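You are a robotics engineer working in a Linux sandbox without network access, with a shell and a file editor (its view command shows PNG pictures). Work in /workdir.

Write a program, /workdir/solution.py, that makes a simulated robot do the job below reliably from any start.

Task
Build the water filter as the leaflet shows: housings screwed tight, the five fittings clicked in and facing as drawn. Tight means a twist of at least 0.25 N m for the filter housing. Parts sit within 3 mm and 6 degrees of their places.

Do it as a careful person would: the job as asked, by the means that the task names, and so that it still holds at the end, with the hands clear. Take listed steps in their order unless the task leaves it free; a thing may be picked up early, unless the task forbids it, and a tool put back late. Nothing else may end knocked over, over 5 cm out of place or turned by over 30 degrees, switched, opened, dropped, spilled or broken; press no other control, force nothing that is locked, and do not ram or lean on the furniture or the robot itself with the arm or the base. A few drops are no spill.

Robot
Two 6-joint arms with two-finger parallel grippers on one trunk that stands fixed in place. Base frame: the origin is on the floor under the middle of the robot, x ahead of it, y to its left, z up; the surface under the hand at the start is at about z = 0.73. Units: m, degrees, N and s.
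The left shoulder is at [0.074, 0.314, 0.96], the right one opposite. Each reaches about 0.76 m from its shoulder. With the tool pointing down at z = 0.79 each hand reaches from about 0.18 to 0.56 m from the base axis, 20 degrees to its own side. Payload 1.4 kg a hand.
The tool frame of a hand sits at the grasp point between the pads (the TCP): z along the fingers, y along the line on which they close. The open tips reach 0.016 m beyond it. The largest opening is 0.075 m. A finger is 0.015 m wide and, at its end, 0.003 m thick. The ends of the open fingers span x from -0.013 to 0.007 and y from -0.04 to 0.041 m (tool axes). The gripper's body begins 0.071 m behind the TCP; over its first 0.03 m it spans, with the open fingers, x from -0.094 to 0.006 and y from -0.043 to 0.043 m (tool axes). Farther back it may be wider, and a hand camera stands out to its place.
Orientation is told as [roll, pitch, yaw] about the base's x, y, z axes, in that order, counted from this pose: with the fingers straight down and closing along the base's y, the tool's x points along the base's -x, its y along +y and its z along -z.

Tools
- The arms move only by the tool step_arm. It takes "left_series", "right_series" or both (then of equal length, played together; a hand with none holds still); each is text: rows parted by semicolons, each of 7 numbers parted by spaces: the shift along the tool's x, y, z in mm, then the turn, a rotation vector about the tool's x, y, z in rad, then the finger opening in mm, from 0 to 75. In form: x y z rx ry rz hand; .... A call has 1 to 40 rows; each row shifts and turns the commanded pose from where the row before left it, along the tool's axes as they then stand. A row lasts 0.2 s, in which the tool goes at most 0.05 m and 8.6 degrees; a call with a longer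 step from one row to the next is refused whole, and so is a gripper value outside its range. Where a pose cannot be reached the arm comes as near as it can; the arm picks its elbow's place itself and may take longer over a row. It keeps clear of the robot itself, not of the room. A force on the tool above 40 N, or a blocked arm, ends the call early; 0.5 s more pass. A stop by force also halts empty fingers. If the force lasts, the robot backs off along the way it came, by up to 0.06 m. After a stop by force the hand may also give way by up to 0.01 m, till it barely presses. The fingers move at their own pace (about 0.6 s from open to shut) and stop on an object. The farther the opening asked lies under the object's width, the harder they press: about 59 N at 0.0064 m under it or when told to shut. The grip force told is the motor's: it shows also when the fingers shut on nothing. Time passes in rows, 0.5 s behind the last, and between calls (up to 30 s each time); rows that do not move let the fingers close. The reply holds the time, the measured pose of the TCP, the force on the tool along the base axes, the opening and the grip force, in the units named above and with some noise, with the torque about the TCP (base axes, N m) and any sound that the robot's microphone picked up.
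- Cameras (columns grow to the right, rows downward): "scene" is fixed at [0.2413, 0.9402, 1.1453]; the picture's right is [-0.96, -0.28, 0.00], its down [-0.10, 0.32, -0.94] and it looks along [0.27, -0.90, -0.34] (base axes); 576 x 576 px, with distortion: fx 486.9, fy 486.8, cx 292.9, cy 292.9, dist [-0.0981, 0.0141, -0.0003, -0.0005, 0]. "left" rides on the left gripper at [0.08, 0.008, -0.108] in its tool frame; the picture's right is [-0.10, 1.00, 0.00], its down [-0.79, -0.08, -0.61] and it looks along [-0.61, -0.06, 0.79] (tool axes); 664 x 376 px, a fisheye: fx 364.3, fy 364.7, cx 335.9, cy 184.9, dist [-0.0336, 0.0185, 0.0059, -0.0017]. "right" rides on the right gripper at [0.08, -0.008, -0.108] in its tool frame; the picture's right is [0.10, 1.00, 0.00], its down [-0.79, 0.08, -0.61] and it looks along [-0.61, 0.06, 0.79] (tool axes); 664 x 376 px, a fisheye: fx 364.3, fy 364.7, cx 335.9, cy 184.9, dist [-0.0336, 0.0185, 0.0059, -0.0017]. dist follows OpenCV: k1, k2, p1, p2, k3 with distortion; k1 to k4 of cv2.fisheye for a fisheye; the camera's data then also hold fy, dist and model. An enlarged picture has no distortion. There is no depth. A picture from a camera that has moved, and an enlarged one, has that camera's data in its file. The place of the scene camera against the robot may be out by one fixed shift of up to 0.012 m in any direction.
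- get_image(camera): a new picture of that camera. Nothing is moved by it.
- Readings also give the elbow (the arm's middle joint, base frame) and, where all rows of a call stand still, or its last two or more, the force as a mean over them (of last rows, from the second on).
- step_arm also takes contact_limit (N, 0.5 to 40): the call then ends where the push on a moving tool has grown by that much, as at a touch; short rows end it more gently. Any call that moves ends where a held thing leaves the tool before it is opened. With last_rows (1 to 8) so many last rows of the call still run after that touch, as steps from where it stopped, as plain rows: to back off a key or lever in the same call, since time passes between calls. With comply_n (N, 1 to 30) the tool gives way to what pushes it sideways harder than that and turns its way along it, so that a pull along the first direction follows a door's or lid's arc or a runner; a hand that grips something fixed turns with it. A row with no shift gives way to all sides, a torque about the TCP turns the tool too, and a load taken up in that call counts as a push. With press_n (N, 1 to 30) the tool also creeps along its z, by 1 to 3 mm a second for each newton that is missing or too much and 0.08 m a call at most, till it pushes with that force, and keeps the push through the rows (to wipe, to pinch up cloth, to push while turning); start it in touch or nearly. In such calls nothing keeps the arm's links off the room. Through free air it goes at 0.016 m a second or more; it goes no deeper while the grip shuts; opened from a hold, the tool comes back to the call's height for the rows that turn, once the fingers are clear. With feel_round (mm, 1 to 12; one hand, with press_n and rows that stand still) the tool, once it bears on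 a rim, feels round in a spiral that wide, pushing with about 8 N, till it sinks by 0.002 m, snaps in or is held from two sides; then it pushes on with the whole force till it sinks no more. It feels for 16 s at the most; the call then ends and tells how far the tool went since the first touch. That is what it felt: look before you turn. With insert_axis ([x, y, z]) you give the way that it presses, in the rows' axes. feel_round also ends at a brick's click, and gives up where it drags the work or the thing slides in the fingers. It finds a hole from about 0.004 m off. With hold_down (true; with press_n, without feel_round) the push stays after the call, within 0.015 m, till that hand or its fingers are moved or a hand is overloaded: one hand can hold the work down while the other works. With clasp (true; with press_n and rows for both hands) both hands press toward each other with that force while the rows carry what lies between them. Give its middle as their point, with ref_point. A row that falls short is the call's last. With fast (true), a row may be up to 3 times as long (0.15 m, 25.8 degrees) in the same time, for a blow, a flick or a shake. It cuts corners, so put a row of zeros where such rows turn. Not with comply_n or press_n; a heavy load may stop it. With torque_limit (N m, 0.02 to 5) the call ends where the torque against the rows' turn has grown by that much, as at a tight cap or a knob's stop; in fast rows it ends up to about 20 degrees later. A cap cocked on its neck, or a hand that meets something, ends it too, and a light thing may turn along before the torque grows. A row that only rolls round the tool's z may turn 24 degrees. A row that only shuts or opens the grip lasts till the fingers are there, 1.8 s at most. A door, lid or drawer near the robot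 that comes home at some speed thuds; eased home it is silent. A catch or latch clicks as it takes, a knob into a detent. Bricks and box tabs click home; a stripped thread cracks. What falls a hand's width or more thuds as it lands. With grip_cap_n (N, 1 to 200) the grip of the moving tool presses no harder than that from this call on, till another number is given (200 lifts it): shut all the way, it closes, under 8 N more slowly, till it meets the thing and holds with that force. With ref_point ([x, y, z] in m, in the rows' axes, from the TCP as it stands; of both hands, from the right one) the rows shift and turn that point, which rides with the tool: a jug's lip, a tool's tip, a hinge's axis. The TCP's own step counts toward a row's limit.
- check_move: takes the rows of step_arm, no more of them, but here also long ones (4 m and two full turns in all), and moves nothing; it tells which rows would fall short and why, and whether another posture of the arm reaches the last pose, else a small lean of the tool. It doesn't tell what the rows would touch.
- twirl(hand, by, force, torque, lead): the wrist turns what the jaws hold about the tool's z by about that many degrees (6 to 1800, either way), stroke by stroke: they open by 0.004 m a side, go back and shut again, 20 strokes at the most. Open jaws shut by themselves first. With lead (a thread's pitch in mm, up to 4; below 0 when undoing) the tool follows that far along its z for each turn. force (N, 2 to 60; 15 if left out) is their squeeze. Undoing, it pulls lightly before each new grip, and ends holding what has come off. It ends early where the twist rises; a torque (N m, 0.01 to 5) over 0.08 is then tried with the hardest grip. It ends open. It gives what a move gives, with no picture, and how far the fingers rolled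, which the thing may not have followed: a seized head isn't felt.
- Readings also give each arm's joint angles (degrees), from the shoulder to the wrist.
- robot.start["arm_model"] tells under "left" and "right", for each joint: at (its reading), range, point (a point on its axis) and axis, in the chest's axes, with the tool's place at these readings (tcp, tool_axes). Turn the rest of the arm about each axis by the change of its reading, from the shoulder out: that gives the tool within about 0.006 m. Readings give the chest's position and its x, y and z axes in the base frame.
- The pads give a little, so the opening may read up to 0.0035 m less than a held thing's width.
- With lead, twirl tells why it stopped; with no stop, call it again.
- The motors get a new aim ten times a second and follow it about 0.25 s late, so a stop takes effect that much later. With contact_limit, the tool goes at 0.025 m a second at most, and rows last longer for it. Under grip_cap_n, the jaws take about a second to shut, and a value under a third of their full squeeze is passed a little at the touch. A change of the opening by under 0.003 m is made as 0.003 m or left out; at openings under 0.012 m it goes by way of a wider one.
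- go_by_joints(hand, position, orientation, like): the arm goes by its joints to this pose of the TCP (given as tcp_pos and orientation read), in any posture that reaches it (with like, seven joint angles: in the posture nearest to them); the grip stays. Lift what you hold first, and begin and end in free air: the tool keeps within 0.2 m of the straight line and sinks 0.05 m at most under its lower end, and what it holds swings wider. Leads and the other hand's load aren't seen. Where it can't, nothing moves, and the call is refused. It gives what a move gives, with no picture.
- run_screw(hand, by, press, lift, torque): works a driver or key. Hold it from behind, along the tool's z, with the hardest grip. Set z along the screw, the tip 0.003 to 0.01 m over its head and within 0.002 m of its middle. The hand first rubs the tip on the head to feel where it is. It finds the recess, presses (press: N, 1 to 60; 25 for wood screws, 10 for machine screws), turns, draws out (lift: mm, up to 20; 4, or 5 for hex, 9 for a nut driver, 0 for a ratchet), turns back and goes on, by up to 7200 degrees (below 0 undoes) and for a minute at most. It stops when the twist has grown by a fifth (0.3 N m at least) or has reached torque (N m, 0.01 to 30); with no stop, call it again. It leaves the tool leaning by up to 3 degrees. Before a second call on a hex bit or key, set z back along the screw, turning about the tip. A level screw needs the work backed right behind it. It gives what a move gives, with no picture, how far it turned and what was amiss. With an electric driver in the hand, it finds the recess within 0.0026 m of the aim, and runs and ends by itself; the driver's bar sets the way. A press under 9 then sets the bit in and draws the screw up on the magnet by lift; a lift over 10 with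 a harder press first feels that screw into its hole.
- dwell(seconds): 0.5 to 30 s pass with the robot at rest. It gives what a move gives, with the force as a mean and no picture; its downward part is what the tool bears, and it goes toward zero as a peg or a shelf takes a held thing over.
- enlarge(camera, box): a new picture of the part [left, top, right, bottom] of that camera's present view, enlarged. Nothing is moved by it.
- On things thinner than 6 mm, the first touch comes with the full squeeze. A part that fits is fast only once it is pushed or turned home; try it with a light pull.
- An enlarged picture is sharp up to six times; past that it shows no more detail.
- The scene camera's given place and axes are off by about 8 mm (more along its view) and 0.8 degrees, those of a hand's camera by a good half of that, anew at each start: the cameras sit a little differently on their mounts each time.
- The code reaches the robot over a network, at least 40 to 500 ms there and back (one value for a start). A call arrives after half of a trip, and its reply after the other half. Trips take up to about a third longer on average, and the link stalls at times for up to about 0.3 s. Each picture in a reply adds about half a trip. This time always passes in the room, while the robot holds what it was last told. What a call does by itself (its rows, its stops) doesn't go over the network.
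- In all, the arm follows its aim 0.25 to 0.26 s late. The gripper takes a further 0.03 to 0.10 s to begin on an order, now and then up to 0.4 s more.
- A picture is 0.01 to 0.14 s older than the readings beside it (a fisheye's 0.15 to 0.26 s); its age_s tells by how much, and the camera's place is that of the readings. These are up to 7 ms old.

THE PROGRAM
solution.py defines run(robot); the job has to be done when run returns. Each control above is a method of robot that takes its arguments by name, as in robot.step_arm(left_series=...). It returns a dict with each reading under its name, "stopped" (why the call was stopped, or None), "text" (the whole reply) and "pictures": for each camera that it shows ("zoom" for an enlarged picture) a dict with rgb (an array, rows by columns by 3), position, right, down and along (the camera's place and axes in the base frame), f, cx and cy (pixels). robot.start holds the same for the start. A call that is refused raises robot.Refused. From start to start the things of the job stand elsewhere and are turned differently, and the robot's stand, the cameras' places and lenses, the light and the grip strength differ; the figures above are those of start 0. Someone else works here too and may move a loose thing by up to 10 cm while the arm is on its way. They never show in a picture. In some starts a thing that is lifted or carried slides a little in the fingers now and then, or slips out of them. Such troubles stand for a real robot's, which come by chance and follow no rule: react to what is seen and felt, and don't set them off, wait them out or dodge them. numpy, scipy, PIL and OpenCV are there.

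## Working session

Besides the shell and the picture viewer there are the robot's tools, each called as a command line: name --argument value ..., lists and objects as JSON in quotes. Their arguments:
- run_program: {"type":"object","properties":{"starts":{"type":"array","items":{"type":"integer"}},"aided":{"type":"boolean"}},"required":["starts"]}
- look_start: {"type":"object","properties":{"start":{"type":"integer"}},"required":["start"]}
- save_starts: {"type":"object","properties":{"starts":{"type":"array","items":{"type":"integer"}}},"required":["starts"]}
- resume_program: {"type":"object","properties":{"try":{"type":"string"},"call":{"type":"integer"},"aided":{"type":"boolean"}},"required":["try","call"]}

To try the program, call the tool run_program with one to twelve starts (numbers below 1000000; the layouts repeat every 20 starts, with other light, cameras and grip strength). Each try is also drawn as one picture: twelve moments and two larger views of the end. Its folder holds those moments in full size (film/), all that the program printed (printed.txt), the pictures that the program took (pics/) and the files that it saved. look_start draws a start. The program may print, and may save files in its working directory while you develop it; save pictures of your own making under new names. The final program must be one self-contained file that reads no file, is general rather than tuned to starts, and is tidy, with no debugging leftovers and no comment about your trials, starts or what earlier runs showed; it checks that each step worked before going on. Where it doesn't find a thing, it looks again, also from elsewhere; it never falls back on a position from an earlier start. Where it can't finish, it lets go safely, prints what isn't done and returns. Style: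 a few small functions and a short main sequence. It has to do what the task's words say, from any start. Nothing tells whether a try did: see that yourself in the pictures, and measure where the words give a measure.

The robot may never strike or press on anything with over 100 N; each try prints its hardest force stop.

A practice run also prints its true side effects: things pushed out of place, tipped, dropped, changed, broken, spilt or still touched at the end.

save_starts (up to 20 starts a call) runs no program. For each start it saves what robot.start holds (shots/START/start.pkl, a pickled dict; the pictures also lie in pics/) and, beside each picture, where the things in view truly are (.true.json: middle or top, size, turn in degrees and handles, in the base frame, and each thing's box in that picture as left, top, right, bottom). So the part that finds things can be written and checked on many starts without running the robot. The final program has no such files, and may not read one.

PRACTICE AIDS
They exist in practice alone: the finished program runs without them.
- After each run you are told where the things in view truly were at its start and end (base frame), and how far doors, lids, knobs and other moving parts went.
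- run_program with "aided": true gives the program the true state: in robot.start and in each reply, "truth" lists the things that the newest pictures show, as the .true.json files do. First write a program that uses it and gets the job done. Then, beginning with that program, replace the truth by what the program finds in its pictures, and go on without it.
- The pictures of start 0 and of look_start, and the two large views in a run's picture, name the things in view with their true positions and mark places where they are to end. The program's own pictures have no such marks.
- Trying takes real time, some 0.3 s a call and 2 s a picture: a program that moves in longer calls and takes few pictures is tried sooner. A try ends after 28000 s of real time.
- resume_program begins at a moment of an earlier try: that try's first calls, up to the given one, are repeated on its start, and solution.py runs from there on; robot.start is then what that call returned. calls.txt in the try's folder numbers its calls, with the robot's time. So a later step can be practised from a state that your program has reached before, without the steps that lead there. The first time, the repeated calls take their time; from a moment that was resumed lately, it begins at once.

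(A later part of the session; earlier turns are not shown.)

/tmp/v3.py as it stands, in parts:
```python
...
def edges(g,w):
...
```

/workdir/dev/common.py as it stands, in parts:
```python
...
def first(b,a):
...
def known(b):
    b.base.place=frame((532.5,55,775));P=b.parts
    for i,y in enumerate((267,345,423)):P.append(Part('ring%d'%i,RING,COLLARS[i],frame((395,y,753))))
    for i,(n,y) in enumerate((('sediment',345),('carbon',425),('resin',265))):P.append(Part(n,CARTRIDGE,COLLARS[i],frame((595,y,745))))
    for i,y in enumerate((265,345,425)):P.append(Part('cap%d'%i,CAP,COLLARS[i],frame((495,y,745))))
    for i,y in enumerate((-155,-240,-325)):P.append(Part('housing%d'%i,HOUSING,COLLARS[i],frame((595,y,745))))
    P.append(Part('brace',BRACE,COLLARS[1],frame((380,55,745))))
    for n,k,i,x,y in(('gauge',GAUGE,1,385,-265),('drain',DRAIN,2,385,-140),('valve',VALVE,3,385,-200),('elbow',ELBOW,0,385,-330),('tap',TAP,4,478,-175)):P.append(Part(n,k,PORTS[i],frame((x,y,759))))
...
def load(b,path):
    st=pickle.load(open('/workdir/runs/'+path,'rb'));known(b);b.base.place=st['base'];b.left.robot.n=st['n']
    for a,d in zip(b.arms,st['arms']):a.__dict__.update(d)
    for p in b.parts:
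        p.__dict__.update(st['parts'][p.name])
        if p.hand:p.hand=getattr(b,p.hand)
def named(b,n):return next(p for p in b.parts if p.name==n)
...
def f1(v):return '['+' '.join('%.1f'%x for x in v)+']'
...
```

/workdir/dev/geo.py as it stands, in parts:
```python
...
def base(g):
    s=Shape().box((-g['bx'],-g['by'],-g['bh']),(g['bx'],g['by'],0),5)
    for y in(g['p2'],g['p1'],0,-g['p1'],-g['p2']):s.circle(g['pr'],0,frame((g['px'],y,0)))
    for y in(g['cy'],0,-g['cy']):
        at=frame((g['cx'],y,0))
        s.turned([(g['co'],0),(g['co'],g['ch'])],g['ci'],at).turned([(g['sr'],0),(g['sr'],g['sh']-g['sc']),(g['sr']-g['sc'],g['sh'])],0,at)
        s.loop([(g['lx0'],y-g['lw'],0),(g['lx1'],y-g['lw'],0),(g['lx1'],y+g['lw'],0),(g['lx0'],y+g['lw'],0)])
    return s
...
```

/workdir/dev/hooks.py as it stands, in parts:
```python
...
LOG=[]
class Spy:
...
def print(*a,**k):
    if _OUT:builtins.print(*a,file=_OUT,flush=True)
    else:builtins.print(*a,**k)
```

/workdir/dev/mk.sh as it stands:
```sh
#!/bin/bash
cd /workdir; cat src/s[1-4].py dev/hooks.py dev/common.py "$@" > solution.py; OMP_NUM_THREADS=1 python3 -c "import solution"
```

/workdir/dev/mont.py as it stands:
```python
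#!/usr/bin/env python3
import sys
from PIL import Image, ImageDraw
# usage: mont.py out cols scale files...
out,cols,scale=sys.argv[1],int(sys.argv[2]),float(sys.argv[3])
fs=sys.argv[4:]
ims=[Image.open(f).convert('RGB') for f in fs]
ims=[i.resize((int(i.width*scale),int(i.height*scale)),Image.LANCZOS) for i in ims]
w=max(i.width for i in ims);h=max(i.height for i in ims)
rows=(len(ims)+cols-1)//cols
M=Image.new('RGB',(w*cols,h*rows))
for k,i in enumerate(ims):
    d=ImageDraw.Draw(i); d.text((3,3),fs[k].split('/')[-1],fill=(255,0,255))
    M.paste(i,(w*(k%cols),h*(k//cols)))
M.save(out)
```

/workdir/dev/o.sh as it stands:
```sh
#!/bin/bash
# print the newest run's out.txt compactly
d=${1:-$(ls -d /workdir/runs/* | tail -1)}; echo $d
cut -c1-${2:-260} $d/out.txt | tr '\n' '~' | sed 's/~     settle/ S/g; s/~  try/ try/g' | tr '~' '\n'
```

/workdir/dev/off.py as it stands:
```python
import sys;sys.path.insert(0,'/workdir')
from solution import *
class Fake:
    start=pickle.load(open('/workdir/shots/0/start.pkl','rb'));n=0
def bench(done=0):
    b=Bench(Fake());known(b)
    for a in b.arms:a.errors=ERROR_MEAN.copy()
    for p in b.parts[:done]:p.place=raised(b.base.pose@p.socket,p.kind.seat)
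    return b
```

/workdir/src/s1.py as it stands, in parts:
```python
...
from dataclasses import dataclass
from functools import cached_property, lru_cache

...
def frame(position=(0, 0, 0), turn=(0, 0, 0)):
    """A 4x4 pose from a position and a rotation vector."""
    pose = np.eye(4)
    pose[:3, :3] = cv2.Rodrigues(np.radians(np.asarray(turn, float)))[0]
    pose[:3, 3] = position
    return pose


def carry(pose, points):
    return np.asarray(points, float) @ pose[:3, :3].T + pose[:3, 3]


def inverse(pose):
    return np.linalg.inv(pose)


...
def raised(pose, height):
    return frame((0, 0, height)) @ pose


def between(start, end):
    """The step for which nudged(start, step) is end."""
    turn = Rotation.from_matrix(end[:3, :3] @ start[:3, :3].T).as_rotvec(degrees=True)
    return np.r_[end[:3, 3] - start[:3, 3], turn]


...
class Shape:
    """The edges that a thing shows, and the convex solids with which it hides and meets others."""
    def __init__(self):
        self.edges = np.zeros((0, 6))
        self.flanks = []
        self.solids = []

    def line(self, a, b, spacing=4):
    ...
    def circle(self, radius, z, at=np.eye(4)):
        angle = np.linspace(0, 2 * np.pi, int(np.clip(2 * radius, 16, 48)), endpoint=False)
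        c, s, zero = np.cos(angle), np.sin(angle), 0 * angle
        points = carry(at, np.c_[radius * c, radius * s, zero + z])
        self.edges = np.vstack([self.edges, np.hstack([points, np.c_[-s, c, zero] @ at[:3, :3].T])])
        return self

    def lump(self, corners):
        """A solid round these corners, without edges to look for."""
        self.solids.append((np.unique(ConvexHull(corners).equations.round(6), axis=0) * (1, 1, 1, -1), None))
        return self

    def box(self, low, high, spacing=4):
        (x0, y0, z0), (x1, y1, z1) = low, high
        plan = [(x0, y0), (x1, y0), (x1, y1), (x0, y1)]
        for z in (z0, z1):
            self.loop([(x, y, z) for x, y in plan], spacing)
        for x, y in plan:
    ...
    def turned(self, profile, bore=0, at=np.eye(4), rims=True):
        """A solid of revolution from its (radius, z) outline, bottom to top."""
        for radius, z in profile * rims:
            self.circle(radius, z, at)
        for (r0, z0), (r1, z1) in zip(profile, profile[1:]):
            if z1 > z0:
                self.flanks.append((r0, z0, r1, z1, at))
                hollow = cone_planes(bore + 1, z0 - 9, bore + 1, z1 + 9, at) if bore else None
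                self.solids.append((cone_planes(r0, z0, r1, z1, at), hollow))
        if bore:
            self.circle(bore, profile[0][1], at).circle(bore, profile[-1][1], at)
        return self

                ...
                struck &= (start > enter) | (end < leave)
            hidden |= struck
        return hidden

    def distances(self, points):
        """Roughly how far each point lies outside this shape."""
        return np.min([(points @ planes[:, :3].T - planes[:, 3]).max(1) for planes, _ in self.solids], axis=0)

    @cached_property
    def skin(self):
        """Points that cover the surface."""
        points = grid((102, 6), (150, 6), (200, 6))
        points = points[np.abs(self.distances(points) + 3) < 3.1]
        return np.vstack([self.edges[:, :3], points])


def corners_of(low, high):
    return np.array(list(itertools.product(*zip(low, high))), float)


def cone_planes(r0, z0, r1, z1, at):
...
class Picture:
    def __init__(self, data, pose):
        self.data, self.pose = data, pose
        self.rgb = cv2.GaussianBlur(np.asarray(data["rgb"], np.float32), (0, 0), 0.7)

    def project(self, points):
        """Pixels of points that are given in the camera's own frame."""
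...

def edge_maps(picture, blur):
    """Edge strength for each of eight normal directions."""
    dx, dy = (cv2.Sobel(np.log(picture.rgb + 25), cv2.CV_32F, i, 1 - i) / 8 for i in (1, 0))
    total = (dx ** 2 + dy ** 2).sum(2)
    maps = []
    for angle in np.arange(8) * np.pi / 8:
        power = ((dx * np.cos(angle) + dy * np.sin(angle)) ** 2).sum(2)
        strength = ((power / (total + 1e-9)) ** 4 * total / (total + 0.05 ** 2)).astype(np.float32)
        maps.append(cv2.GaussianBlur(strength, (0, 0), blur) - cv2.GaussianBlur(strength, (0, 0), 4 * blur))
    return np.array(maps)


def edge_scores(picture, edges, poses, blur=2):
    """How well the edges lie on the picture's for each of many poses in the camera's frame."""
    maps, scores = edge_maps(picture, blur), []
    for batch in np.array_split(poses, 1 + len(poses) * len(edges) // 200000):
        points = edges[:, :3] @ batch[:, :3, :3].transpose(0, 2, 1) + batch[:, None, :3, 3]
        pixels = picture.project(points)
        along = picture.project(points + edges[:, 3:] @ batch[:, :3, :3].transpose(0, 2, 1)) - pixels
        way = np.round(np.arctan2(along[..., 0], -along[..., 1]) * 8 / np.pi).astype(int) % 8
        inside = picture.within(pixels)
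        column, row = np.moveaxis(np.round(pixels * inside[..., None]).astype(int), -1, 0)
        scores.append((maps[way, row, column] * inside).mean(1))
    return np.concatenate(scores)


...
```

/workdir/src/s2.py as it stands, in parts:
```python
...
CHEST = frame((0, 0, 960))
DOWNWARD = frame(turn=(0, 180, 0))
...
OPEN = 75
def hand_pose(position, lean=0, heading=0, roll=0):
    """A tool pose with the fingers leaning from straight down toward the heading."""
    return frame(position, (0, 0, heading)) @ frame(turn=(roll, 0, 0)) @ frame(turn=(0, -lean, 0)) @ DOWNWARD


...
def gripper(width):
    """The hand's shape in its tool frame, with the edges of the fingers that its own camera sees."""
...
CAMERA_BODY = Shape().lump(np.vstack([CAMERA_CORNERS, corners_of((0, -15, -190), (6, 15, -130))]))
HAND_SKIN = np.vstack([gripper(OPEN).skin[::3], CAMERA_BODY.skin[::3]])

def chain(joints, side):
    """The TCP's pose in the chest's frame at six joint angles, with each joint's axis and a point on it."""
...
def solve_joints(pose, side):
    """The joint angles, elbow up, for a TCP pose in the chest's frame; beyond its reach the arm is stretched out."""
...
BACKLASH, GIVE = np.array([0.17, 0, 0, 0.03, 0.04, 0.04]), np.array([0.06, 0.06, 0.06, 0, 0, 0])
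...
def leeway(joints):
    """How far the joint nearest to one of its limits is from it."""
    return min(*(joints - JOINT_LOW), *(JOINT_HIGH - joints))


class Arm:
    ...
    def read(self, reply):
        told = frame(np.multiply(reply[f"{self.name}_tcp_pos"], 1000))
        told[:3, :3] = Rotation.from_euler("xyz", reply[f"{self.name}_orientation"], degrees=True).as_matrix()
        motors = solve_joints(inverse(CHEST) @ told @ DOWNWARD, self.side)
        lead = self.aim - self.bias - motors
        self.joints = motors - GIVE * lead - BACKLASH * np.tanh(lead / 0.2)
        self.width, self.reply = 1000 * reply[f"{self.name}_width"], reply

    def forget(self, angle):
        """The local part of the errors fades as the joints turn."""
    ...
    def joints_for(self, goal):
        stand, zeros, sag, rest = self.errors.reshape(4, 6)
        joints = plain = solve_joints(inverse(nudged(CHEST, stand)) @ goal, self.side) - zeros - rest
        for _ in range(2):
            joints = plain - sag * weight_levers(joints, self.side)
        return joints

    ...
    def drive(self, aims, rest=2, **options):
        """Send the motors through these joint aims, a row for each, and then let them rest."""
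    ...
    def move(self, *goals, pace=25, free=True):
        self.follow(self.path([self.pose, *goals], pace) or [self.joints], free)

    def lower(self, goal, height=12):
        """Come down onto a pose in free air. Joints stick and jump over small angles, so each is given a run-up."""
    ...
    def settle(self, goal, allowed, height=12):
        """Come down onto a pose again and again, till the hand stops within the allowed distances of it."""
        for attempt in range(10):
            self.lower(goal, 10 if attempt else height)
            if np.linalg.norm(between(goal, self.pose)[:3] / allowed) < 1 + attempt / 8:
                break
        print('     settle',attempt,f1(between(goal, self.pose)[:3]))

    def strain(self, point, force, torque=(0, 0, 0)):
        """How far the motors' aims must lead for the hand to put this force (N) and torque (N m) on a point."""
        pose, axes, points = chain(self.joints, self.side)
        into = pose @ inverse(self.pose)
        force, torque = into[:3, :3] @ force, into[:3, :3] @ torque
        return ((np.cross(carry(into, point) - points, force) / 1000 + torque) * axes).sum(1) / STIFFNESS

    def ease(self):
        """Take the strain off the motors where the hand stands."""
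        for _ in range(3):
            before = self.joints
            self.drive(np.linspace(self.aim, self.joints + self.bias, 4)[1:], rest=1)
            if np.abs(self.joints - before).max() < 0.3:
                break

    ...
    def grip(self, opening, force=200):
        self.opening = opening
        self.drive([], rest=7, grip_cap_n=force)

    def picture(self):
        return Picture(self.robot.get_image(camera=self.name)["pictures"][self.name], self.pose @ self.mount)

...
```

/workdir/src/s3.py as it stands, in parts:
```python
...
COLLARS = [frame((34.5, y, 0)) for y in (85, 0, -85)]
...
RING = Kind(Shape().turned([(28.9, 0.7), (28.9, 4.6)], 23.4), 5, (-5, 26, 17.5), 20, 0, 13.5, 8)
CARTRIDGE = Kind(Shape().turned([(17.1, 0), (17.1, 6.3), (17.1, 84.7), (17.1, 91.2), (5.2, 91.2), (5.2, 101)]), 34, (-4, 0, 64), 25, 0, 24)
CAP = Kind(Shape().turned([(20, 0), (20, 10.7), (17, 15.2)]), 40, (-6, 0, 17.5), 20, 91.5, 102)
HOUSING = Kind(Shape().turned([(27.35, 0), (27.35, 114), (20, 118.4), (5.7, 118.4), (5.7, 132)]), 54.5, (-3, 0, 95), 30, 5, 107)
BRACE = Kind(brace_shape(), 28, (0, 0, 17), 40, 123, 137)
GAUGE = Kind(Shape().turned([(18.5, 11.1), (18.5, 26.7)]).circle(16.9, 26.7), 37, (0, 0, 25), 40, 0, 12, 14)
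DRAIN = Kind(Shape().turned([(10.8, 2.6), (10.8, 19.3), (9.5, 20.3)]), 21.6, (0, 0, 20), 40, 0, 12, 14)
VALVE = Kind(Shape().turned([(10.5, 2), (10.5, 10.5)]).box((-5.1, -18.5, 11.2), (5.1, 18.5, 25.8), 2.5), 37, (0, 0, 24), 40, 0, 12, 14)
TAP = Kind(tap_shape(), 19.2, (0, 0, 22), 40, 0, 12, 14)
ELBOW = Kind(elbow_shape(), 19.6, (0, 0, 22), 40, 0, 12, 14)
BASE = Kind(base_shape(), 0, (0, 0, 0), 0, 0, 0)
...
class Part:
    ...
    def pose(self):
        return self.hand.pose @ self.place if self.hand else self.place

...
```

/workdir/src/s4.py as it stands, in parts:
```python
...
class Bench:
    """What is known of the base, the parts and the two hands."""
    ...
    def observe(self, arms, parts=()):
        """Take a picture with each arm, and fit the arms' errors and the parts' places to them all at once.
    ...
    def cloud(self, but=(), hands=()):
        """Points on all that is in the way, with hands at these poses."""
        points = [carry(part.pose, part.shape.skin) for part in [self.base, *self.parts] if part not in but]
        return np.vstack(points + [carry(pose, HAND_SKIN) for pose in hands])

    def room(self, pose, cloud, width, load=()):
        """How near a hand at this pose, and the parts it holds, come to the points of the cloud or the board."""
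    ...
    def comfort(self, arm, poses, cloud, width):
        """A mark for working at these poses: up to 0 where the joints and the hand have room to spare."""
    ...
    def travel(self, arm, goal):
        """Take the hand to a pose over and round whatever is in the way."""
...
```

```bash
cd /workdir; dev/o.sh
```

```text
/workdir/runs/027_start7
mount 0.98 [ 1.86  0.08  1.7   0.28  0.33 -0.12]
first 0.88 S 2 [0.5 1.7 -1.9]
  lifted base 0.30 [0.4 0.1 0.7] | housing2 0.70 d[2.7 -0.4 -1.4] at[588.4 -324.3 772.2 -0.9 2.8 -0.1] T588,-324,813/-87.0/3 w54.1
  above base 0.47 [0.2 -2.1 -0.8] | housing2 0.66 d[2.2 -0.3 0.6] at[570.7 -59.0 896.0 -17.6 2.5 -8.2] T571,-49,938/-95.0/18 0.83 0.26 0.63 0.00 w54.1
  # 241 step_arm stopped in row 21 (right hand): the arm was blocked; the commanded pose is now the measured one {'stops so far': 1, 'stopped in row 21 (right hand)': 'the arm was blocked; the commanded pose is now the measured one'}
Traceback (most recent call last):
  File "solution.py", line 890, in run
    a.settle(at(113),(2,2,3),16);see(b,[a],[part,*under,*nb],'hover')
    







^^^^^^^^^^^^^^^^^^^^
  File "solution.py", line 503, in settle
    self.lower(goal, 10 if attempt else height)
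    









^^^^^^^^^^^^^^^^^^^^^^^^^^^^^^^^^
  File "solution.py", line 498, in lower
    self.follow(path)
    










^^^^^^
  File "solution.py", line 480, in follow
    self.drive(aims + [aims[-1]] * 2 + [last + self.bias] * free, rest=0)
    









^^^^^^^^^^^^^^^^^^^^^^^^^^^^^^^^^^^^^^^^^^^^^^^^^^^^^^^^^^^
  File "solution.py", line 467, in drive
    raise Trouble(f"the {self.name} arm was stopped: {reply['stopped']}")
<run_path>.Trouble: the right arm was stopped: stopped in row 21 (right hand): the arm was blocked; the commanded pose is now the measured one
```

```bash
cd /workdir; export OMP_NUM_THREADS=1; python3 - <<'E'
import pickle,numpy as np
L=pickle.load(open('/workdir/runs/027_start7/log.pkl','rb'))
for e in L:
    R=e['r']
    if e['n']>236 and e['call']=='step_arm':
        print(e['n'],R['clock'],R['right_tcp_pos'],R['right_orientation'],R['right_joint angles'],len(e['args']['right_series'].split(';')))
        if e['n']==239:print(e['args']['right_series'])
E
python3 dev/mont.py /tmp/m.png 4 0.6 runs/027_start7/film/0[4-9]* runs/027_start7/film/1*
```

```text
237 534.5 [0.5917, -0.3233, 0.8318] [-3.7, -54.8, 12.5] [-5.0, 35.8, 0.0, 109.5, -19.5, 79.5, -10.1] 9
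239 541.0 [0.5708, -0.0322, 0.9614] [-27.1, -51.6, 23.9] [37.0, 41.5, 0.0, 66.5, 25.9, 127.1, 10.2] 25
-1.5000 -0.9000 -2.8000 0.0018 0.0019 0.0015 0.0000;-20.8000 -1.1000 -14.6000 0.0003 -0.0020 -0.0004 0.0000;-19.9000 -0.9000 -14.3000 0.0001 -0.0004 -0.0000 0.0000;-19.7000 -0.9000 -14.3000 0.0001 -0.0003 -0.0001 0.0000;-19.7000 -0.9000 -14.3000 0.0000 -0.0003 -0.0000 0.0000;-19.7000 -0.9000 -14.4000 0.0000 -0.0003 -0.0001 0.0000;1.8000 27.3000 2.4000 -0.0033 -0.0002 0.0055 0.0000;-2.8000 23.8000 0.8000 -0.0038 -0.0053 0.0019 0.0000;-2.8000 23.9000 0.8000 -0.0038 -0.0052 0.0019 0.0000;-11.2000 23.4000 0.2000 -0.0032 -0.0225 0.0018 0.0000;10.4000 24.6000 9.2000 -0.0047 0.0259 0.0016 0.0000;0.1000 23.9000 0.5000 -0.0033 0.0067 0.0003 0.0000;-2.6000 23.9000 1.0000 -0.0033 -0.0046 0.0008 0.0000;-2.6000 23.9000 1.1000 -0.0032 -0.0044 0.0008 0.0000;-2.6000 23.9000 1.2000 -0.0033 -0.0043 0.0007 0.0000;-2.5000 23.9000 1.2000 -0.0032 -0.0042 0.0006 0.0000;-2.5000 23.8000 1.2000 -0.0033 -0.0041 0.0006 0.0000;-2.5000 23.8000 1.3000 -0.0032 -0.0041 0.0006 0.0000;-2.4000 23.7000 1.3000 -0.0032 -0.0039 0.0005 0.0000;-2.4000 23.7000 1.4000 -0.0032 -0.0039 0.0005 0.0000;-2.4000 23.7000 1.4000 -0.0032 -0.0038 0.0004 0.0000;-2.3000 23.5000 1.5000 -0.0031 -0.0037 0.0003 0.0000;-0.0000 0.0000 0.0000 -0.0000 -0.0000 -0.0000 0.0000;-0.0000 0.0000 0.0000 -0.0000 -0.0000 -0.0000 0.0000;-5.7000 -3.8000 -2.1000 -0.0038 -0.0085 0.0019 0.0000
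241 547.2 [0.5745, -0.0407, 0.9586] [-32.7, -52.0, 27.2] [37.0, 41.5, 0.0, 68.6, 22.5, 130.1, 7.8] 21
```

View /tmp/m.png

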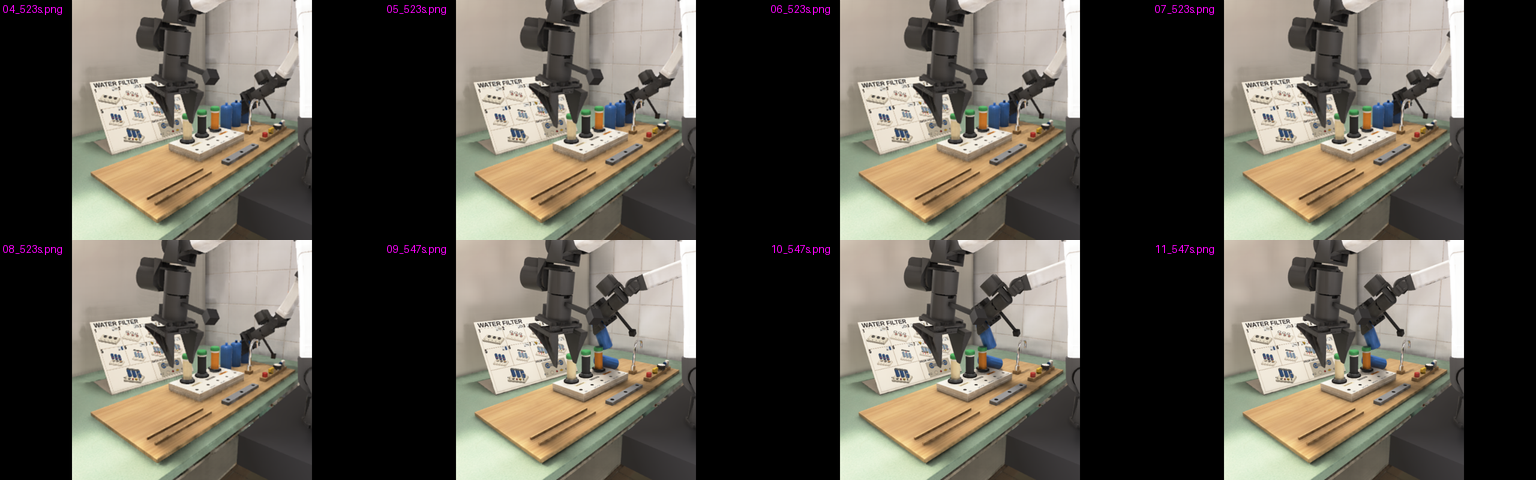

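```bash
cd /workdir; export OMP_NUM_THREADS=1; cat > dev/e14.py <<'E'
def run(robot):
    robot=Spy(robot)
    try:
        b=Bench(robot);known(b);l,a=b.arms
        first(b,a)
        for g in(hand_pose((420,-40,900),10,20),hand_pose((450,0,850),45,25)):b.travel(a,g);b.observe([a])
        part=named(b,'housing2')
        def T():
            t=[t for t in robot.truth if 'housing' in t['name']];t=min(t,key=lambda t:t['centre'][1]);return np.array(t['centre'])*1000,t['yaw'],t.get('tilt')
        for i in range(12):
            g=(58,80)[i%2];head=8+2*(i%5);sq=(30,45,200)[i%3]
            gp=lambda:frame(part.pose[:3,3],(0,0,head))@hand_pose((-3,0,g),50)
            a.opening=75
            if i==0:b.travel(a,frame((-20,0,40))@gp());b.observe([a],[part])
            a.lower(gp(),10);a.grip(0,sq);a.drive([],3);w=a.width;c0,y0,_=T();P=a.pose
            a.move(raised(P,30),pace=(8,3)[i//6]);c1,y1,t1=T();dz=a.pose[2,3]-P[2,3];slid=dz-(c1-c0)[2]
            print(i,g,head,sq,'w%.1f->%.1f f%.0f slid %.1f yaw %s %s tilt %s'%(w,a.width,a.reply['right_finger_force'],slid,y0,y1,t1),f1(c1-c0))
            a.move(raised(P,slid-1),pace=4,free=False);a.ease();a.grip(75);c,_,t=T();part.place=frame((c[0],c[1],745))
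            if t>5:break
    except Exception:print(traceback.format_exc())
    pickle.dump(LOG,open('log.pkl','wb'))
E
dev/mk.sh dev/steps.py dev/e14.py
```

```text
(no output)
```

run_program --starts '[7,4,1]' --aided true

```text
start 7: the program ran to its end; ended at 207 s after 94 calls; force stops 0; side effects: none; picture: runs/028_start7/film.png
truly, at the start (base frame, m): sealing ring middle [0.395, 0.267, 0.755], turned -90.0 degrees; sediment cartridge middle [0.595, 0.345, 0.796], turned -90.0 degrees; centring cap middle [0.495, 0.265, 0.752], turned -90.0 degrees; sealing ring middle [0.395, 0.345, 0.755], turned -90.0 degrees; carbon cartridge middle [0.595, 0.425, 0.796], turned -90.0 degrees; centring cap middle [0.495, 0.345, 0.752], turned -90.0 degrees; sealing ring middle [0.395, 0.423, 0.755], turned -90.0 degrees; resin cartridge middle [0.595, 0.265, 0.796], turned -90.0 degrees; centring cap middle [0.495, 0.425, 0.752], turned -90.0 degrees; top brace middle [0.38, 0.055, 0.751], turned -90.0 degrees; filter housing middle [0.595, -0.155, 0.811], turned -90.0 degrees; filter housing middle [0.595, -0.24, 0.811], turned -90.0 degrees; filter housing middle [0.595, -0.325, 0.811], turned -90.0 degrees; inlet elbow middle [0.385, -0.32, 0.77], turned -90.0 degrees; pressure gauge middle [0.385, -0.265, 0.766], turned -90.0 degrees; drain stopper middle [0.385, -0.14, 0.763], turned -90.0 degrees
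truly, at the end (base frame, m): sealing ring middle [0.395, 0.267, 0.755], turned -90.0 degrees; sediment cartridge middle [0.595, 0.345, 0.796], turned -90.0 degrees; centring cap middle [0.495, 0.265, 0.752], turned -90.0 degrees; sealing ring middle [0.395, 0.345, 0.755], turned -90.0 degrees; carbon cartridge middle [0.595, 0.425, 0.796], turned -90.0 degrees; centring cap middle [0.495, 0.345, 0.752], turned -90.0 degrees; sealing ring middle [0.395, 0.423, 0.755], turned -90.0 degrees; resin cartridge middle [0.595, 0.265, 0.796], turned -90.0 degrees; centring cap middle [0.495, 0.425, 0.752], turned -90.0 degrees; top brace middle [0.38, 0.055, 0.751], turned -90.0 degrees; filter housing middle [0.595, -0.155, 0.811], turned -90.0 degrees; filter housing middle [0.595, -0.24, 0.811], turned -90.0 degrees; filter housing middle [0.597, -0.337, 0.811], turned -91.0 degrees; inlet elbow middle [0.385, -0.32, 0.77], turned -90.0 degrees; pressure gauge middle [0.385, -0.265, 0.766], turned -90.0 degrees; drain stopper middle [0.385, -0.14, 0.763], turned -90.0 degrees

start 4: the program ran to its end; ended at 205 s after 94 calls; force stops 0; side effects: none; picture: runs/028_start4/film.png
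truly, at the start (base frame, m): sealing ring middle [0.395, 0.267, 0.755], turned -90.0 degrees; sediment cartridge middle [0.595, 0.345, 0.796], turned -90.0 degrees; centring cap middle [0.495, 0.265, 0.752], turned -90.0 degrees; sealing ring middle [0.395, 0.345, 0.755], turned -90.0 degrees; carbon cartridge middle [0.595, 0.425, 0.796], turned -90.0 degrees; centring cap middle [0.495, 0.345, 0.752], turned -90.0 degrees; sealing ring middle [0.395, 0.423, 0.755], turned -90.0 degrees; resin cartridge middle [0.595, 0.265, 0.796], turned -90.0 degrees; centring cap middle [0.495, 0.425, 0.752], turned -90.0 degrees; top brace middle [0.38, 0.055, 0.751], turned -90.0 degrees; filter housing middle [0.595, -0.155, 0.811], turned -90.0 degrees; filter housing middle [0.595, -0.24, 0.811], turned -90.0 degrees; filter housing middle [0.595, -0.325, 0.811], turned -90.0 degrees; inlet elbow middle [0.385, -0.32, 0.77], turned -90.0 degrees; pressure gauge middle [0.385, -0.265, 0.766], turned -90.0 degrees; drain stopper middle [0.385, -0.14, 0.763], turned -90.0 degrees
truly, at the end (base frame, m): sealing ring middle [0.395, 0.267, 0.755], turned -90.0 degrees; sediment cartridge middle [0.595, 0.345, 0.796], turned -90.0 degrees; centring cap middle [0.495, 0.265, 0.752], turned -90.0 degrees; sealing ring middle [0.395, 0.345, 0.755], turned -90.0 degrees; carbon cartridge middle [0.595, 0.425, 0.796], turned -90.0 degrees; centring cap middle [0.495, 0.345, 0.752], turned -90.0 degrees; sealing ring middle [0.395, 0.423, 0.755], turned -90.0 degrees; resin cartridge middle [0.595, 0.265, 0.796], turned -90.0 degrees; centring cap middle [0.495, 0.425, 0.752], turned -90.0 degrees; top brace middle [0.38, 0.055, 0.751], turned -90.0 degrees; filter housing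 middle [0.595, -0.155, 0.811], turned -90.0 degrees; filter housing middle [0.595, -0.24, 0.811], turned -90.0 degrees; filter housing middle [0.599, -0.333, 0.811], turned -95.0 degrees; inlet elbow middle [0.385, -0.32, 0.77], turned -90.0 degrees; pressure gauge middle [0.385, -0.265, 0.766], turned -90.0 degrees; drain stopper middle [0.385, -0.14, 0.763], turned -90.0 degrees

start 1: the program ran to its end; ended at 229 s after 94 calls; force stops 0; side effects: none; picture: runs/028_start1/film.png
truly, at the start (base frame, m): sealing ring middle [0.395, 0.267, 0.755], turned -90.0 degrees; sediment cartridge middle [0.595, 0.345, 0.796], turned -90.0 degrees; centring cap middle [0.495, 0.265, 0.752], turned -90.0 degrees; sealing ring middle [0.395, 0.345, 0.755], turned -90.0 degrees; carbon cartridge middle [0.595, 0.425, 0.796], turned -90.0 degrees; centring cap middle [0.495, 0.345, 0.752], turned -90.0 degrees; sealing ring middle [0.395, 0.423, 0.755], turned -90.0 degrees; resin cartridge middle [0.595, 0.265, 0.796], turned -90.0 degrees; centring cap middle [0.495, 0.425, 0.752], turned -90.0 degrees; top brace middle [0.38, 0.055, 0.751], turned -90.0 degrees; filter housing middle [0.595, -0.155, 0.811], turned -90.0 degrees; filter housing middle [0.595, -0.24, 0.811], turned -90.0 degrees; filter housing middle [0.595, -0.325, 0.811], turned -90.0 degrees; inlet elbow middle [0.385, -0.32, 0.77], turned -90.0 degrees; pressure gauge middle [0.385, -0.265, 0.766], turned -90.0 degrees; drain stopper middle [0.385, -0.14, 0.763], turned -90.0 degrees
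truly, at the end (base frame, m): sealing ring middle [0.395, 0.267, 0.755], turned -90.0 degrees; sediment cartridge middle [0.595, 0.345, 0.796], turned -90.0 degrees; centring cap middle [0.495, 0.265, 0.752], turned -90.0 degrees; sealing ring middle [0.395, 0.345, 0.755], turned -90.0 degrees; carbon cartridge middle [0.595, 0.425, 0.796], turned -90.0 degrees; centring cap middle [0.495, 0.345, 0.752], turned -90.0 degrees; sealing ring middle [0.395, 0.423, 0.755], turned -90.0 degrees; resin cartridge middle [0.595, 0.265, 0.796], turned -90.0 degrees; centring cap middle [0.495, 0.425, 0.752], turned -90.0 degrees; top brace middle [0.38, 0.055, 0.751], turned -90.0 degrees; filter housing middle [0.595, -0.155, 0.811], turned -90.0 degrees; filter housing middle [0.595, -0.24, 0.811], turned -90.0 degrees; filter housing middle [0.604, -0.342, 0.811], turned -93.0 degrees; inlet elbow middle [0.385, -0.32, 0.77], turned -90.0 degrees; pressure gauge middle [0.385, -0.265, 0.766], turned -90.0 degrees; drain stopper middle [0.385, -0.14, 0.763], turned -90.0 degrees
```

```bash
cd /workdir; for d in runs/028*; do dev/o.sh $d; done
```

```text
runs/028_start1
mount 0.98 [-2.56  1.   -0.16 -0.1   0.08  0.09]
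first 0.82
0 58 8 30 w54.2->54.2 f30 slid -0.5 yaw -90.0 -90.0 tilt 1 [-5.0 1.0 22.0]
1 80 10 45 w54.2->54.2 f46 slid -1.1 yaw -90.0 -90.0 tilt 1 [-4.0 1.0 26.0]
2 58 12 200 w54.2->54.2 f51 slid -0.2 yaw -90.0 -90.0 tilt 1 [-2.0 1.0 26.0]
3 80 14 30 w54.2->54.2 f31 slid -1.1 yaw -91.0 -91.0 tilt 0 [-2.0 1.0 29.0]
4 58 16 45 w53.9->53.9 f45 slid -0.8 yaw -91.0 -91.0 tilt 0 [-2.0 0.0 29.0]
5 80 8 200 w54.2->54.2 f51 slid -1.4 yaw -91.0 -91.0 tilt 1 [-1.0 0.0 29.0]
6 58 10 30 w54.2->54.2 f30 slid -1.0 yaw -91.0 -91.0 tilt 0 [0.0 0.0 29.0]
7 80 12 45 w54.2->54.2 f44 slid 0.1 yaw -91.0 -91.0 tilt 0 [0.0 0.0 28.0]
8 58 14 200 w53.9->53.9 f51 slid -0.3 yaw -92.0 -92.0 tilt 0 [-1.0 1.0 29.0]
9 80 16 30 w53.9->53.9 f30 slid -0.7 yaw -93.0 -93.0 tilt 0 [-3.0 0.0 30.0]
10 58 8 45 w54.2->54.2 f45 slid -0.8 yaw -93.0 -93.0 tilt 1 [-2.0 0.0 29.0]
11 80 10 200 w54.2->54.2 f51 slid -0.3 yaw -93.0 -93.0 tilt 0 [-1.0 0.0 29.0]
runs/028_start4
mount 0.96 [-1.69  4.25  4.56 -0.12 -0.11  0.  ]
first 0.87
0 58 8 30 w54.3->54.3 f28 slid -1.0 yaw -90.0 -90.0 tilt 1 [-5.0 0.0 22.0]
1 80 10 45 w54.1->54.1 f43 slid 0.3 yaw -90.0 -90.0 tilt 1 [-4.0 0.0 24.0]
2 58 12 200 w54.1->54.1 f57 slid -0.1 yaw -90.0 -90.0 tilt 1 [-2.0 0.0 26.0]
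3 80 14 30 w54.3->54.1 f28 slid 25.6 yaw -90.0 -94.0 tilt 0 [-2.0 0.0 2.0]
4 58 16 45 w53.8->53.8 f40 slid -0.6 yaw -94.0 -94.0 tilt 0 [-1.0 0.0 27.0]
5 80 8 200 w54.1->54.1 f57 slid -0.5 yaw -93.0 -93.0 tilt 1 [-3.0 1.0 28.0]
6 58 10 30 w54.3->54.3 f28 slid -0.7 yaw -94.0 -94.0 tilt 0 [0.0 0.0 29.0]
7 80 12 45 w54.1->54.1 f44 slid -0.1 yaw -94.0 -94.0 tilt 1 [-3.0 0.0 28.0]
8 58 14 200 w53.8->53.8 f57 slid -0.4 yaw -94.0 -94.0 tilt 0 [-1.0 0.0 28.0]
9 80 16 30 w53.8->53.8 f27 slid -0.6 yaw -95.0 -95.0 tilt 0 [0.0 0.0 29.0]
10 58 8 45 w54.1->54.1 f45 slid 0.4 yaw -95.0 -95.0 tilt 0 [-2.0 0.0 28.0]
11 80 10 200 w54.1->54.1 f57 slid 0.0 yaw -95.0 -95.0 tilt 0 [-1.0 0.0 29.0]
runs/028_start7
mount 0.98 [ 1.74  0.04  1.75  0.29  0.39 -0.14]
first 0.82
0 58 8 30 w54.4->54.4 f30 slid -0.4 yaw -90.0 -90.0 tilt 2 [-6.0 1.0 22.0]
1 80 10 45 w54.1->54.1 f46 slid -0.8 yaw -90.0 -90.0 tilt 1 [-2.0 0.0 26.0]
2 58 12 200 w54.1->54.1 f51 slid -0.4 yaw -90.0 -90.0 tilt 1 [-3.0 0.0 25.0]
3 80 14 30 w54.4->54.4 f30 slid -1.1 yaw -90.0 -90.0 tilt 0 [-2.0 0.0 29.0]
4 58 16 45 w54.1->54.1 f46 slid -0.4 yaw -90.0 -90.0 tilt 1 [-3.0 1.0 27.0]
5 80 8 200 w54.1->54.1 f51 slid -0.2 yaw -90.0 -90.0 tilt 0 [-2.0 0.0 28.0]
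6 58 10 30 w54.4->54.4 f30 slid -0.5 yaw -90.0 -90.0 tilt 0 [0.0 -1.0 30.0]
7 80 12 45 w54.1->54.1 f46 slid 0.0 yaw -90.0 -90.0 tilt 0 [-1.0 0.0 27.0]
8 58 14 200 w54.1->54.1 f51 slid -1.0 yaw -91.0 -91.0 tilt 1 [-2.0 0.0 30.0]
9 80 16 30 w54.1->54.1 f30 slid 0.1 yaw -91.0 -91.0 tilt 0 [0.0 0.0 31.0]
10 58 8 45 w54.1->54.1 f45 slid -0.5 yaw -91.0 -91.0 tilt 0 [0.0 0.0 31.0]
11 80 10 200 w54.1->54.1 f51 slid -0.2 yaw -91.0 -91.0 tilt 0 [1.0 0.0 29.0]
```

```bash
cd /workdir; export OMP_NUM_THREADS=1
cat > /tmp/t.py <<'E'
exec(open('/workdir/dev/off.py').read())
b=bench(12);part=named(b,'brace');S=b.base.pose@COLLARS[1];cloud=b.cloud([part])
res=[]
for a in b.arms:
  for head in(90,-90):
    for off in(-60,-42,0,42,60):
      for roll in(0,10,-10,20,-20):
        for lean in range(-50,51,10):
            G=hand_pose((0,off,17),lean,head);T=frame(turn=(0,-roll,0))
            ps=[raised(S,z)@T@G for z in(150,125)];pk=[raised(part.pose,z)@G for z in(0,40)]
            lw=min(leeway(a.joints_for(p)) for p in ps);lp=min(leeway(a.joints_for(p)) for p in pk)
            if min(lw,lp)>0:res.append((abs(roll),-min(lw,lp),a.name,head,off,roll,lean,round(lw),round(lp),round(min(b.room(p,cloud,50) for p in ps)),round(b.room(pk[0],cloud,50)),a.joints_for(ps[0]).round()))
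for r0 in(0,10,20):
    for r in sorted([r for r in res if r[0]==r0],key=lambda r:r[1])[:9]:print(*r[2:])
b=bench(13)
for part in b.parts[13:]:
    S=b.base.pose@part.socket;cloud=b.cloud([part]);res=[];a=b.right
    for lean in range(-40,61,10):
      for roll in(0,):
        for head in range(-120,121,10):
            G=frame(turn=(0,0,head))@hand_pose(part.kind.grip,lean,0,roll)
            ps=[raised(S,z)@G for z in(30,0)]+[raised(part.pose,z)@G for z in(0,40)]
            c=b.comfort(a,ps,cloud,part.kind.width+16)
            if c>-1e9:
                a.joints=a.joints_for(ps[1]);st=a.strain(S[:3,3],(0,0,-10))
                res.append((round(c,1),lean,head,round(min(leeway(a.joints_for(p)) for p in ps)),round(min(b.room(p,cloud,part.kind.width+16) for p in ps)),st.round()))
    print(part.name)
    for r in sorted(res,key=lambda r:-r[0])[:3]:print('  ',*r)
    part.place=S
E
python3 /tmp/t.py
```

```text
left 90 42 0 -50 14 15 5 21 [ 5. 61. 44. 69. 40. 98.]
left 90 60 0 -50 12 20 5 24 [ 3. 61. 42. 72. 40. 95.]
left 90 42 0 -40 5 14 9 26 [ 7. 62. 35. 77. 50. 99.]
left 90 0 0 -50 13 4 -6 21 [ 10.  60.  45.  63.  41. 105.]
left 90 60 0 -40 4 18 6 28 [ 5. 63. 34. 79. 50. 96.]
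left 90 0 0 -40 3 5 5 23 [ 12.  64.  33.  74.  51. 105.]
left -90 60 10 50 27 40 11 3 [ 10.  46.  57.  56.  43. -75.]
left -90 42 10 50 26 41 11 3 [ 12.  46.  56.  54.  43. -72.]
left -90 0 10 50 24 44 3 3 [ 17.  48.  54.  50.  45. -66.]
left -90 60 10 40 21 50 9 27 [ 13.  48.  51.  61.  53. -74.]
left 90 60 10 -50 23 20 3 24 [ 3. 52. 61. 53. 41. 95.]
left -90 42 10 40 19 51 12 27 [ 15.  49.  49.  61.  54. -71.]
left -90 -42 10 50 18 46 2 3 [ 21.  51.  48.  48.  47. -61.]
left 90 60 10 -40 21 18 4 28 [ 5. 50. 59. 57. 51. 97.]
right 90 -60 10 50 17 47 11 -21 [ 22.  52.  47.  48.  48. -60.]
left -90 0 20 50 43 44 0 3 [ 18.  39.  73.  31.  48. -67.]
left -90 60 20 40 43 50 7 27 [ 14.  36.  73.  41.  56. -74.]
left -90 42 20 40 42 51 10 27 [ 16.  37.  72.  40.  57. -72.]
left -90 42 20 50 44 41 10 3 [ 13.  37.  76.  35.  46. -73.]
left -90 60 20 50 42 40 9 3 [ 11.  36.  76.  36.  44. -76.]
left -90 -42 20 50 39 46 1 3 [ 22.  41.  69.  30.  51. -62.]
left -90 60 20 30 38 55 7 30 [ 17.  38.  68.  46.  67. -72.]
right 90 -60 20 50 38 47 9 -21 [ 23.  42.  68.  29.  52. -62.]
left -90 0 20 40 37 53 -1 27 [ 21.  40.  67.  39.  59. -67.]
gauge
   -12.6 50 60 36 8 [0. 4. 3. 9. 1. 0.]
   -12.9 40 50 35 6 [0. 4. 3. 7. 0. 0.]
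   -14.1 40 60 34 7 [0. 4. 3. 7. 1. 0.]
drain
   -17.4 40 0 37 4 [ 0.  4.  2.  5. -3. -0.]
   -17.9 50 70 37 4 [0. 4. 2. 8. 2. 0.]
   -18.6 40 30 33 3 [ 0.  4.  2.  7. -1. -0.]
valve
   -12.1 30 0 39 6 [ 0.  4.  2.  4. -1. -0.]
   -12.6 40 0 29 7 [ 0.  4.  2.  6. -2. -0.]
   -13.3 50 60 31 7 [0. 4. 2. 8. 2. 0.]
elbow
   -17.3 50 40 30 5 [ 0.  4.  3.  9. -1. -0.]
   -18.0 50 50 33 5 [0. 4. 3. 9. 0. 0.]
   -19.0 50 30 24 5 [ 0.  4.  3.  8. -1. -0.]
tap
   -12.1 50 10 43 6 [ 0.  3.  2.  8. -2. -0.]
   -12.6 50 30 44 5 [0. 3. 2. 9. 0. 0.]
   -13.3 50 20 42 5 [ 0.  3.  2.  9. -1. -0.]
```

```bash
cd /workdir; export OMP_NUM_THREADS=1; python3 - <<'E'
import re
def sub(f,a,b):
    s=open(f).read();assert s.count(a)==1,(f,a,s.count(a));open(f,'w').write(s.replace(a,b))
f='src/s1.py'
sub(f,'''        self.flanks = []
        self.solids = []
''','''        self.skin = np.zeros((0, 3))
        self.flanks, self.solids = [], []
''')
sub(f,'''    def lump(self, corners):
        """A solid round these corners, without edges to look for."""
        self.solids.append((np.unique(ConvexHull(corners).equations.round(6), axis=0) * (1, 1, 1, -1), None))
        return self
''','''    def lump(self, corners):
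        """A solid round these corners, without edges to look for."""
        planes = np.unique(ConvexHull(corners).equations.round(6), axis=0) * (1, 1, 1, -1)
        self.solids.append((planes, None))
        spans = [np.linspace(low, high, 2 + int((high - low) / 9)) for low, high in zip(corners.min(0), corners.max(0))]
        points = np.stack(np.meshgrid(*spans), axis=-1).reshape(-1, 3)
        depth = (planes[:, 3] - points @ planes[:, :3].T).min(1)
        self.skin = np.vstack([self.skin, corners, points[np.abs(depth) < 3]])
        return self
''')
sub(f,'''                self.solids.append((cone_planes(r0, z0, r1, z1, at), hollow))
''','''                self.solids.append((cone_planes(r0, z0, r1, z1, at), hollow))
                for radius, z in np.linspace((r0, z0), (r1, z1), 2 + int((z1 - z0) / 8)):
                    self.skin = np.vstack([self.skin, Shape().circle(radius, z, at).edges[::2, :3]])
''')
s=open(f).read();a=s.index('    @cached_property\n    def skin');b=s.index('def corners_of');s=s[:a].rstrip()+'\n\n\n'+s[b:]
s=s.replace('import cached_property, lru_cache','import lru_cache');open(f,'w').write(s)
sub(f,'''        self.rgb = cv2.GaussianBlur(np.asarray(data["rgb"], np.float32), (0, 0), 0.7)
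''','''        self.rgb = cv2.GaussianBlur(np.asarray(data["rgb"], np.float32), (0, 0), 0.7)
        self.edge_maps = lru_cache(lambda blur: edge_maps(self.rgb, blur))
''')
sub(f,'def edge_maps(picture, blur):','def edge_maps(rgb, blur):');sub(f,'np.log(picture.rgb + 25)','np.log(rgb + 25)')
sub(f,'maps, scores = edge_maps(picture, blur), []','maps, scores = picture.edge_maps(blur), []')
f='src/s2.py'
sub(f,"        print('     settle',attempt,f1(between(goal, self.pose)[:3]))\n","")
sub(f,"HAND_SKIN = np.vstack([gripper(OPEN).skin[::3], CAMERA_BODY.skin[::3]])","HAND_SKIN = np.vstack([gripper(OPEN).skin, CAMERA_BODY.skin])")
sub(f,'''        motors = solve_joints(inverse(CHEST) @ told @ DOWNWARD, self.side)
        lead = self.aim - self.bias - motors
        self.joints = motors - GIVE * lead - BACKLASH * np.tanh(lead / 0.2)
''','''        motors = solve_joints(inverse(CHEST) @ told @ DOWNWARD, self.side)
        if reply.get("stopped"):
            self.aim, self.command = motors, chain(motors, self.side)[0]
        self.lead = self.aim - self.bias - motors
        self.joints = motors - GIVE * self.lead - BACKLASH * np.tanh(self.lead / 0.2)
''')
sub(f,'''    def ease(self):''','''    def push(self, point, force):
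        """Put a force on a point that the hand is in touch with, and take it off again."""
        start = self.joints + self.bias
        full = start + self.strain(point, force)
        self.drive([*np.linspace(start, full, 7)[1:], full, full, *np.linspace(full, start, 5)[1:]], rest=0)
        heard = self.reply["text"]
        self.ease()
        return heard

    def ease(self):''')
E
cat > /tmp/t.py <<'E'
exec(open('/workdir/dev/off.py').read())
print([len(k.shape.skin) for k in(RING,CARTRIDGE,CAP,HOUSING,BRACE,GAUGE,DRAIN,VALVE,TAP,ELBOW,BASE)],len(HAND_SKIN))
b=bench(13)
for part in b.parts[13:]:
    S=b.base.pose@part.socket;k=part.kind;res=[];a=b.right;t0=time.time()
    cloud=b.cloud([part])
    for c in(S[:3,3],part.pose[:3,3]):cloud=cloud[(cloud[:,2]>c[2]+1)|(np.linalg.norm(cloud-c,axis=1)>60)]
    own=carry(part.pose,k.shape.skin)
    for lean in range(20,61,5):
      for back in(4,8,12):
        G0=hand_pose((0,0,0),lean);low=carry(G0,[(6,0,17),(-9,0,17)])[:,2].min();z={GAUGE:9,DRAIN:3,VALVE:9}.get(k,3)-low
        for head in range(-60,121,10) if k is not VALVE else [0]:
            G=frame(turn=(0,0,head))@hand_pose((-back,0,z),lean)
            s1=b.room(part.pose@G,own,k.width+14);s0=b.room(part.pose@G,own,k.width+2)
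            if s1<3 or s0<-.3:continue
            ps=[raised(S,z)@G for z in(30,0)]+[raised(part.pose,z)@G for z in(0,40)]
            c=b.comfort(a,ps,cloud,k.width+14)
            if c>-1e9:
                a.joints=a.joints_for(ps[1]);st=a.strain(S[:3,3],(0,0,-10))
                res.append((round(c,1),'lean',lean,'back',back,'z',round(z),'head',head,'lw',round(min(leeway(a.joints_for(p)) for p in ps)),'room',[round(b.room(p,cloud,k.width+14)) for p in ps],round(s1),st.round()))
    print(part.name,len(res),time.time()-t0)
    for r in sorted(res,key=lambda r:-r[0])[:4]:print('  ',*r)
    part.place=S
E
dev/mk.sh dev/steps.py dev/e14.py; python3 /tmp/t.py
```

```text
[48, 279, 97, 452, 314, 57, 65, 91, 344, 90, 1855] 1676
gauge 174 5.250994682312012
   -7.2 lean 40 back 4 z 26 head 60 lw 35 room [21, 11, 11, 36] 7 [0. 4. 3. 7. 1. 0.]
   -8.0 lean 40 back 4 z 26 head 70 lw 31 room [16, 12, 13, 39] 7 [0. 4. 2. 6. 2. 0.]
   -8.4 lean 45 back 4 z 25 head 70 lw 40 room [17, 14, 11, 39] 7 [0. 4. 3. 7. 2. 0.]
   -9.5 lean 40 back 8 z 26 head 70 lw 33 room [17, 13, 10, 36] 7 [0. 4. 3. 7. 2. 0.]
drain 311 8.800781965255737
   -1.0 lean 35 back 8 z 20 head 10 lw 37 room [21, 15, 15, 20] 7 [ 0.  4.  2.  5. -2. -0.]
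   -1.1 lean 35 back 12 z 20 head 10 lw 36 room [22, 18, 16, 21] 7 [ 0.  4.  2.  6. -2. -0.]
   -1.7 lean 35 back 12 z 20 head 0 lw 37 room [22, 18, 18, 23] 7 [ 0.  4.  2.  5. -3. -0.]
   -1.8 lean 35 back 8 z 20 head 0 lw 36 room [22, 16, 18, 22] 7 [ 0.  4.  2.  5. -2. -0.]
valve 24 0.5624434947967529
   -1.6 lean 30 back 12 z 27 head 0 lw 36 room [24, 14, 37, 50] 7 [ 0.  4.  2.  4. -2. -0.]
   -1.9 lean 35 back 4 z 26 head 0 lw 33 room [23, 19, 37, 56] 7 [ 0.  4.  2.  5. -2. -0.]
   -2.1 lean 35 back 8 z 26 head 0 lw 32 room [24, 20, 39, 58] 7 [ 0.  4.  2.  5. -2. -0.]
   -2.3 lean 35 back 12 z 26 head 0 lw 32 room [24, 20, 42, 60] 7 [ 0.  4.  2.  5. -2. -0.]
elbow 24 1.1486237049102783
   -15.9 lean 45 back 4 z 19 head 70 lw 18 room [18, 13, 32, 72] 4 [0. 4. 3. 8. 2. 0.]
   -15.9 lean 45 back 8 z 19 head 70 lw 21 room [18, 11, 32, 72] 5 [0. 4. 3. 8. 2. 0.]
   -18.5 lean 45 back 12 z 19 head 70 lw 23 room [18, 8, 32, 72] 7 [0. 4. 3. 8. 2. 0.]
   -20.1 lean 50 back 8 z 19 head 60 lw 36 room [21, 5, 19, 59] 3 [0. 4. 3. 9. 1. 0.]
tap 12 0.6699676513671875
   -13.6 lean 55 back 12 z 18 head 0 lw 38 room [24, 21, 5, 45] 3 [ 0.  3.  2.  9. -3. -0.]
   -14.5 lean 55 back 12 z 18 head -10 lw 41 room [22, 19, 5, 45] 5 [ 0.  3.  2.  7. -4. -0.]
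   -15.7 lean 55 back 8 z 18 head -20 lw 43 room [19, 14, 5, 45] 4 [ 0.  3.  2.  6. -5. -0.]
   -15.8 lean 55 back 12 z 18 head -20 lw 42 room [18, 15, 5, 45] 5 [ 0.  3.  2.  6. -5. -0.]
```

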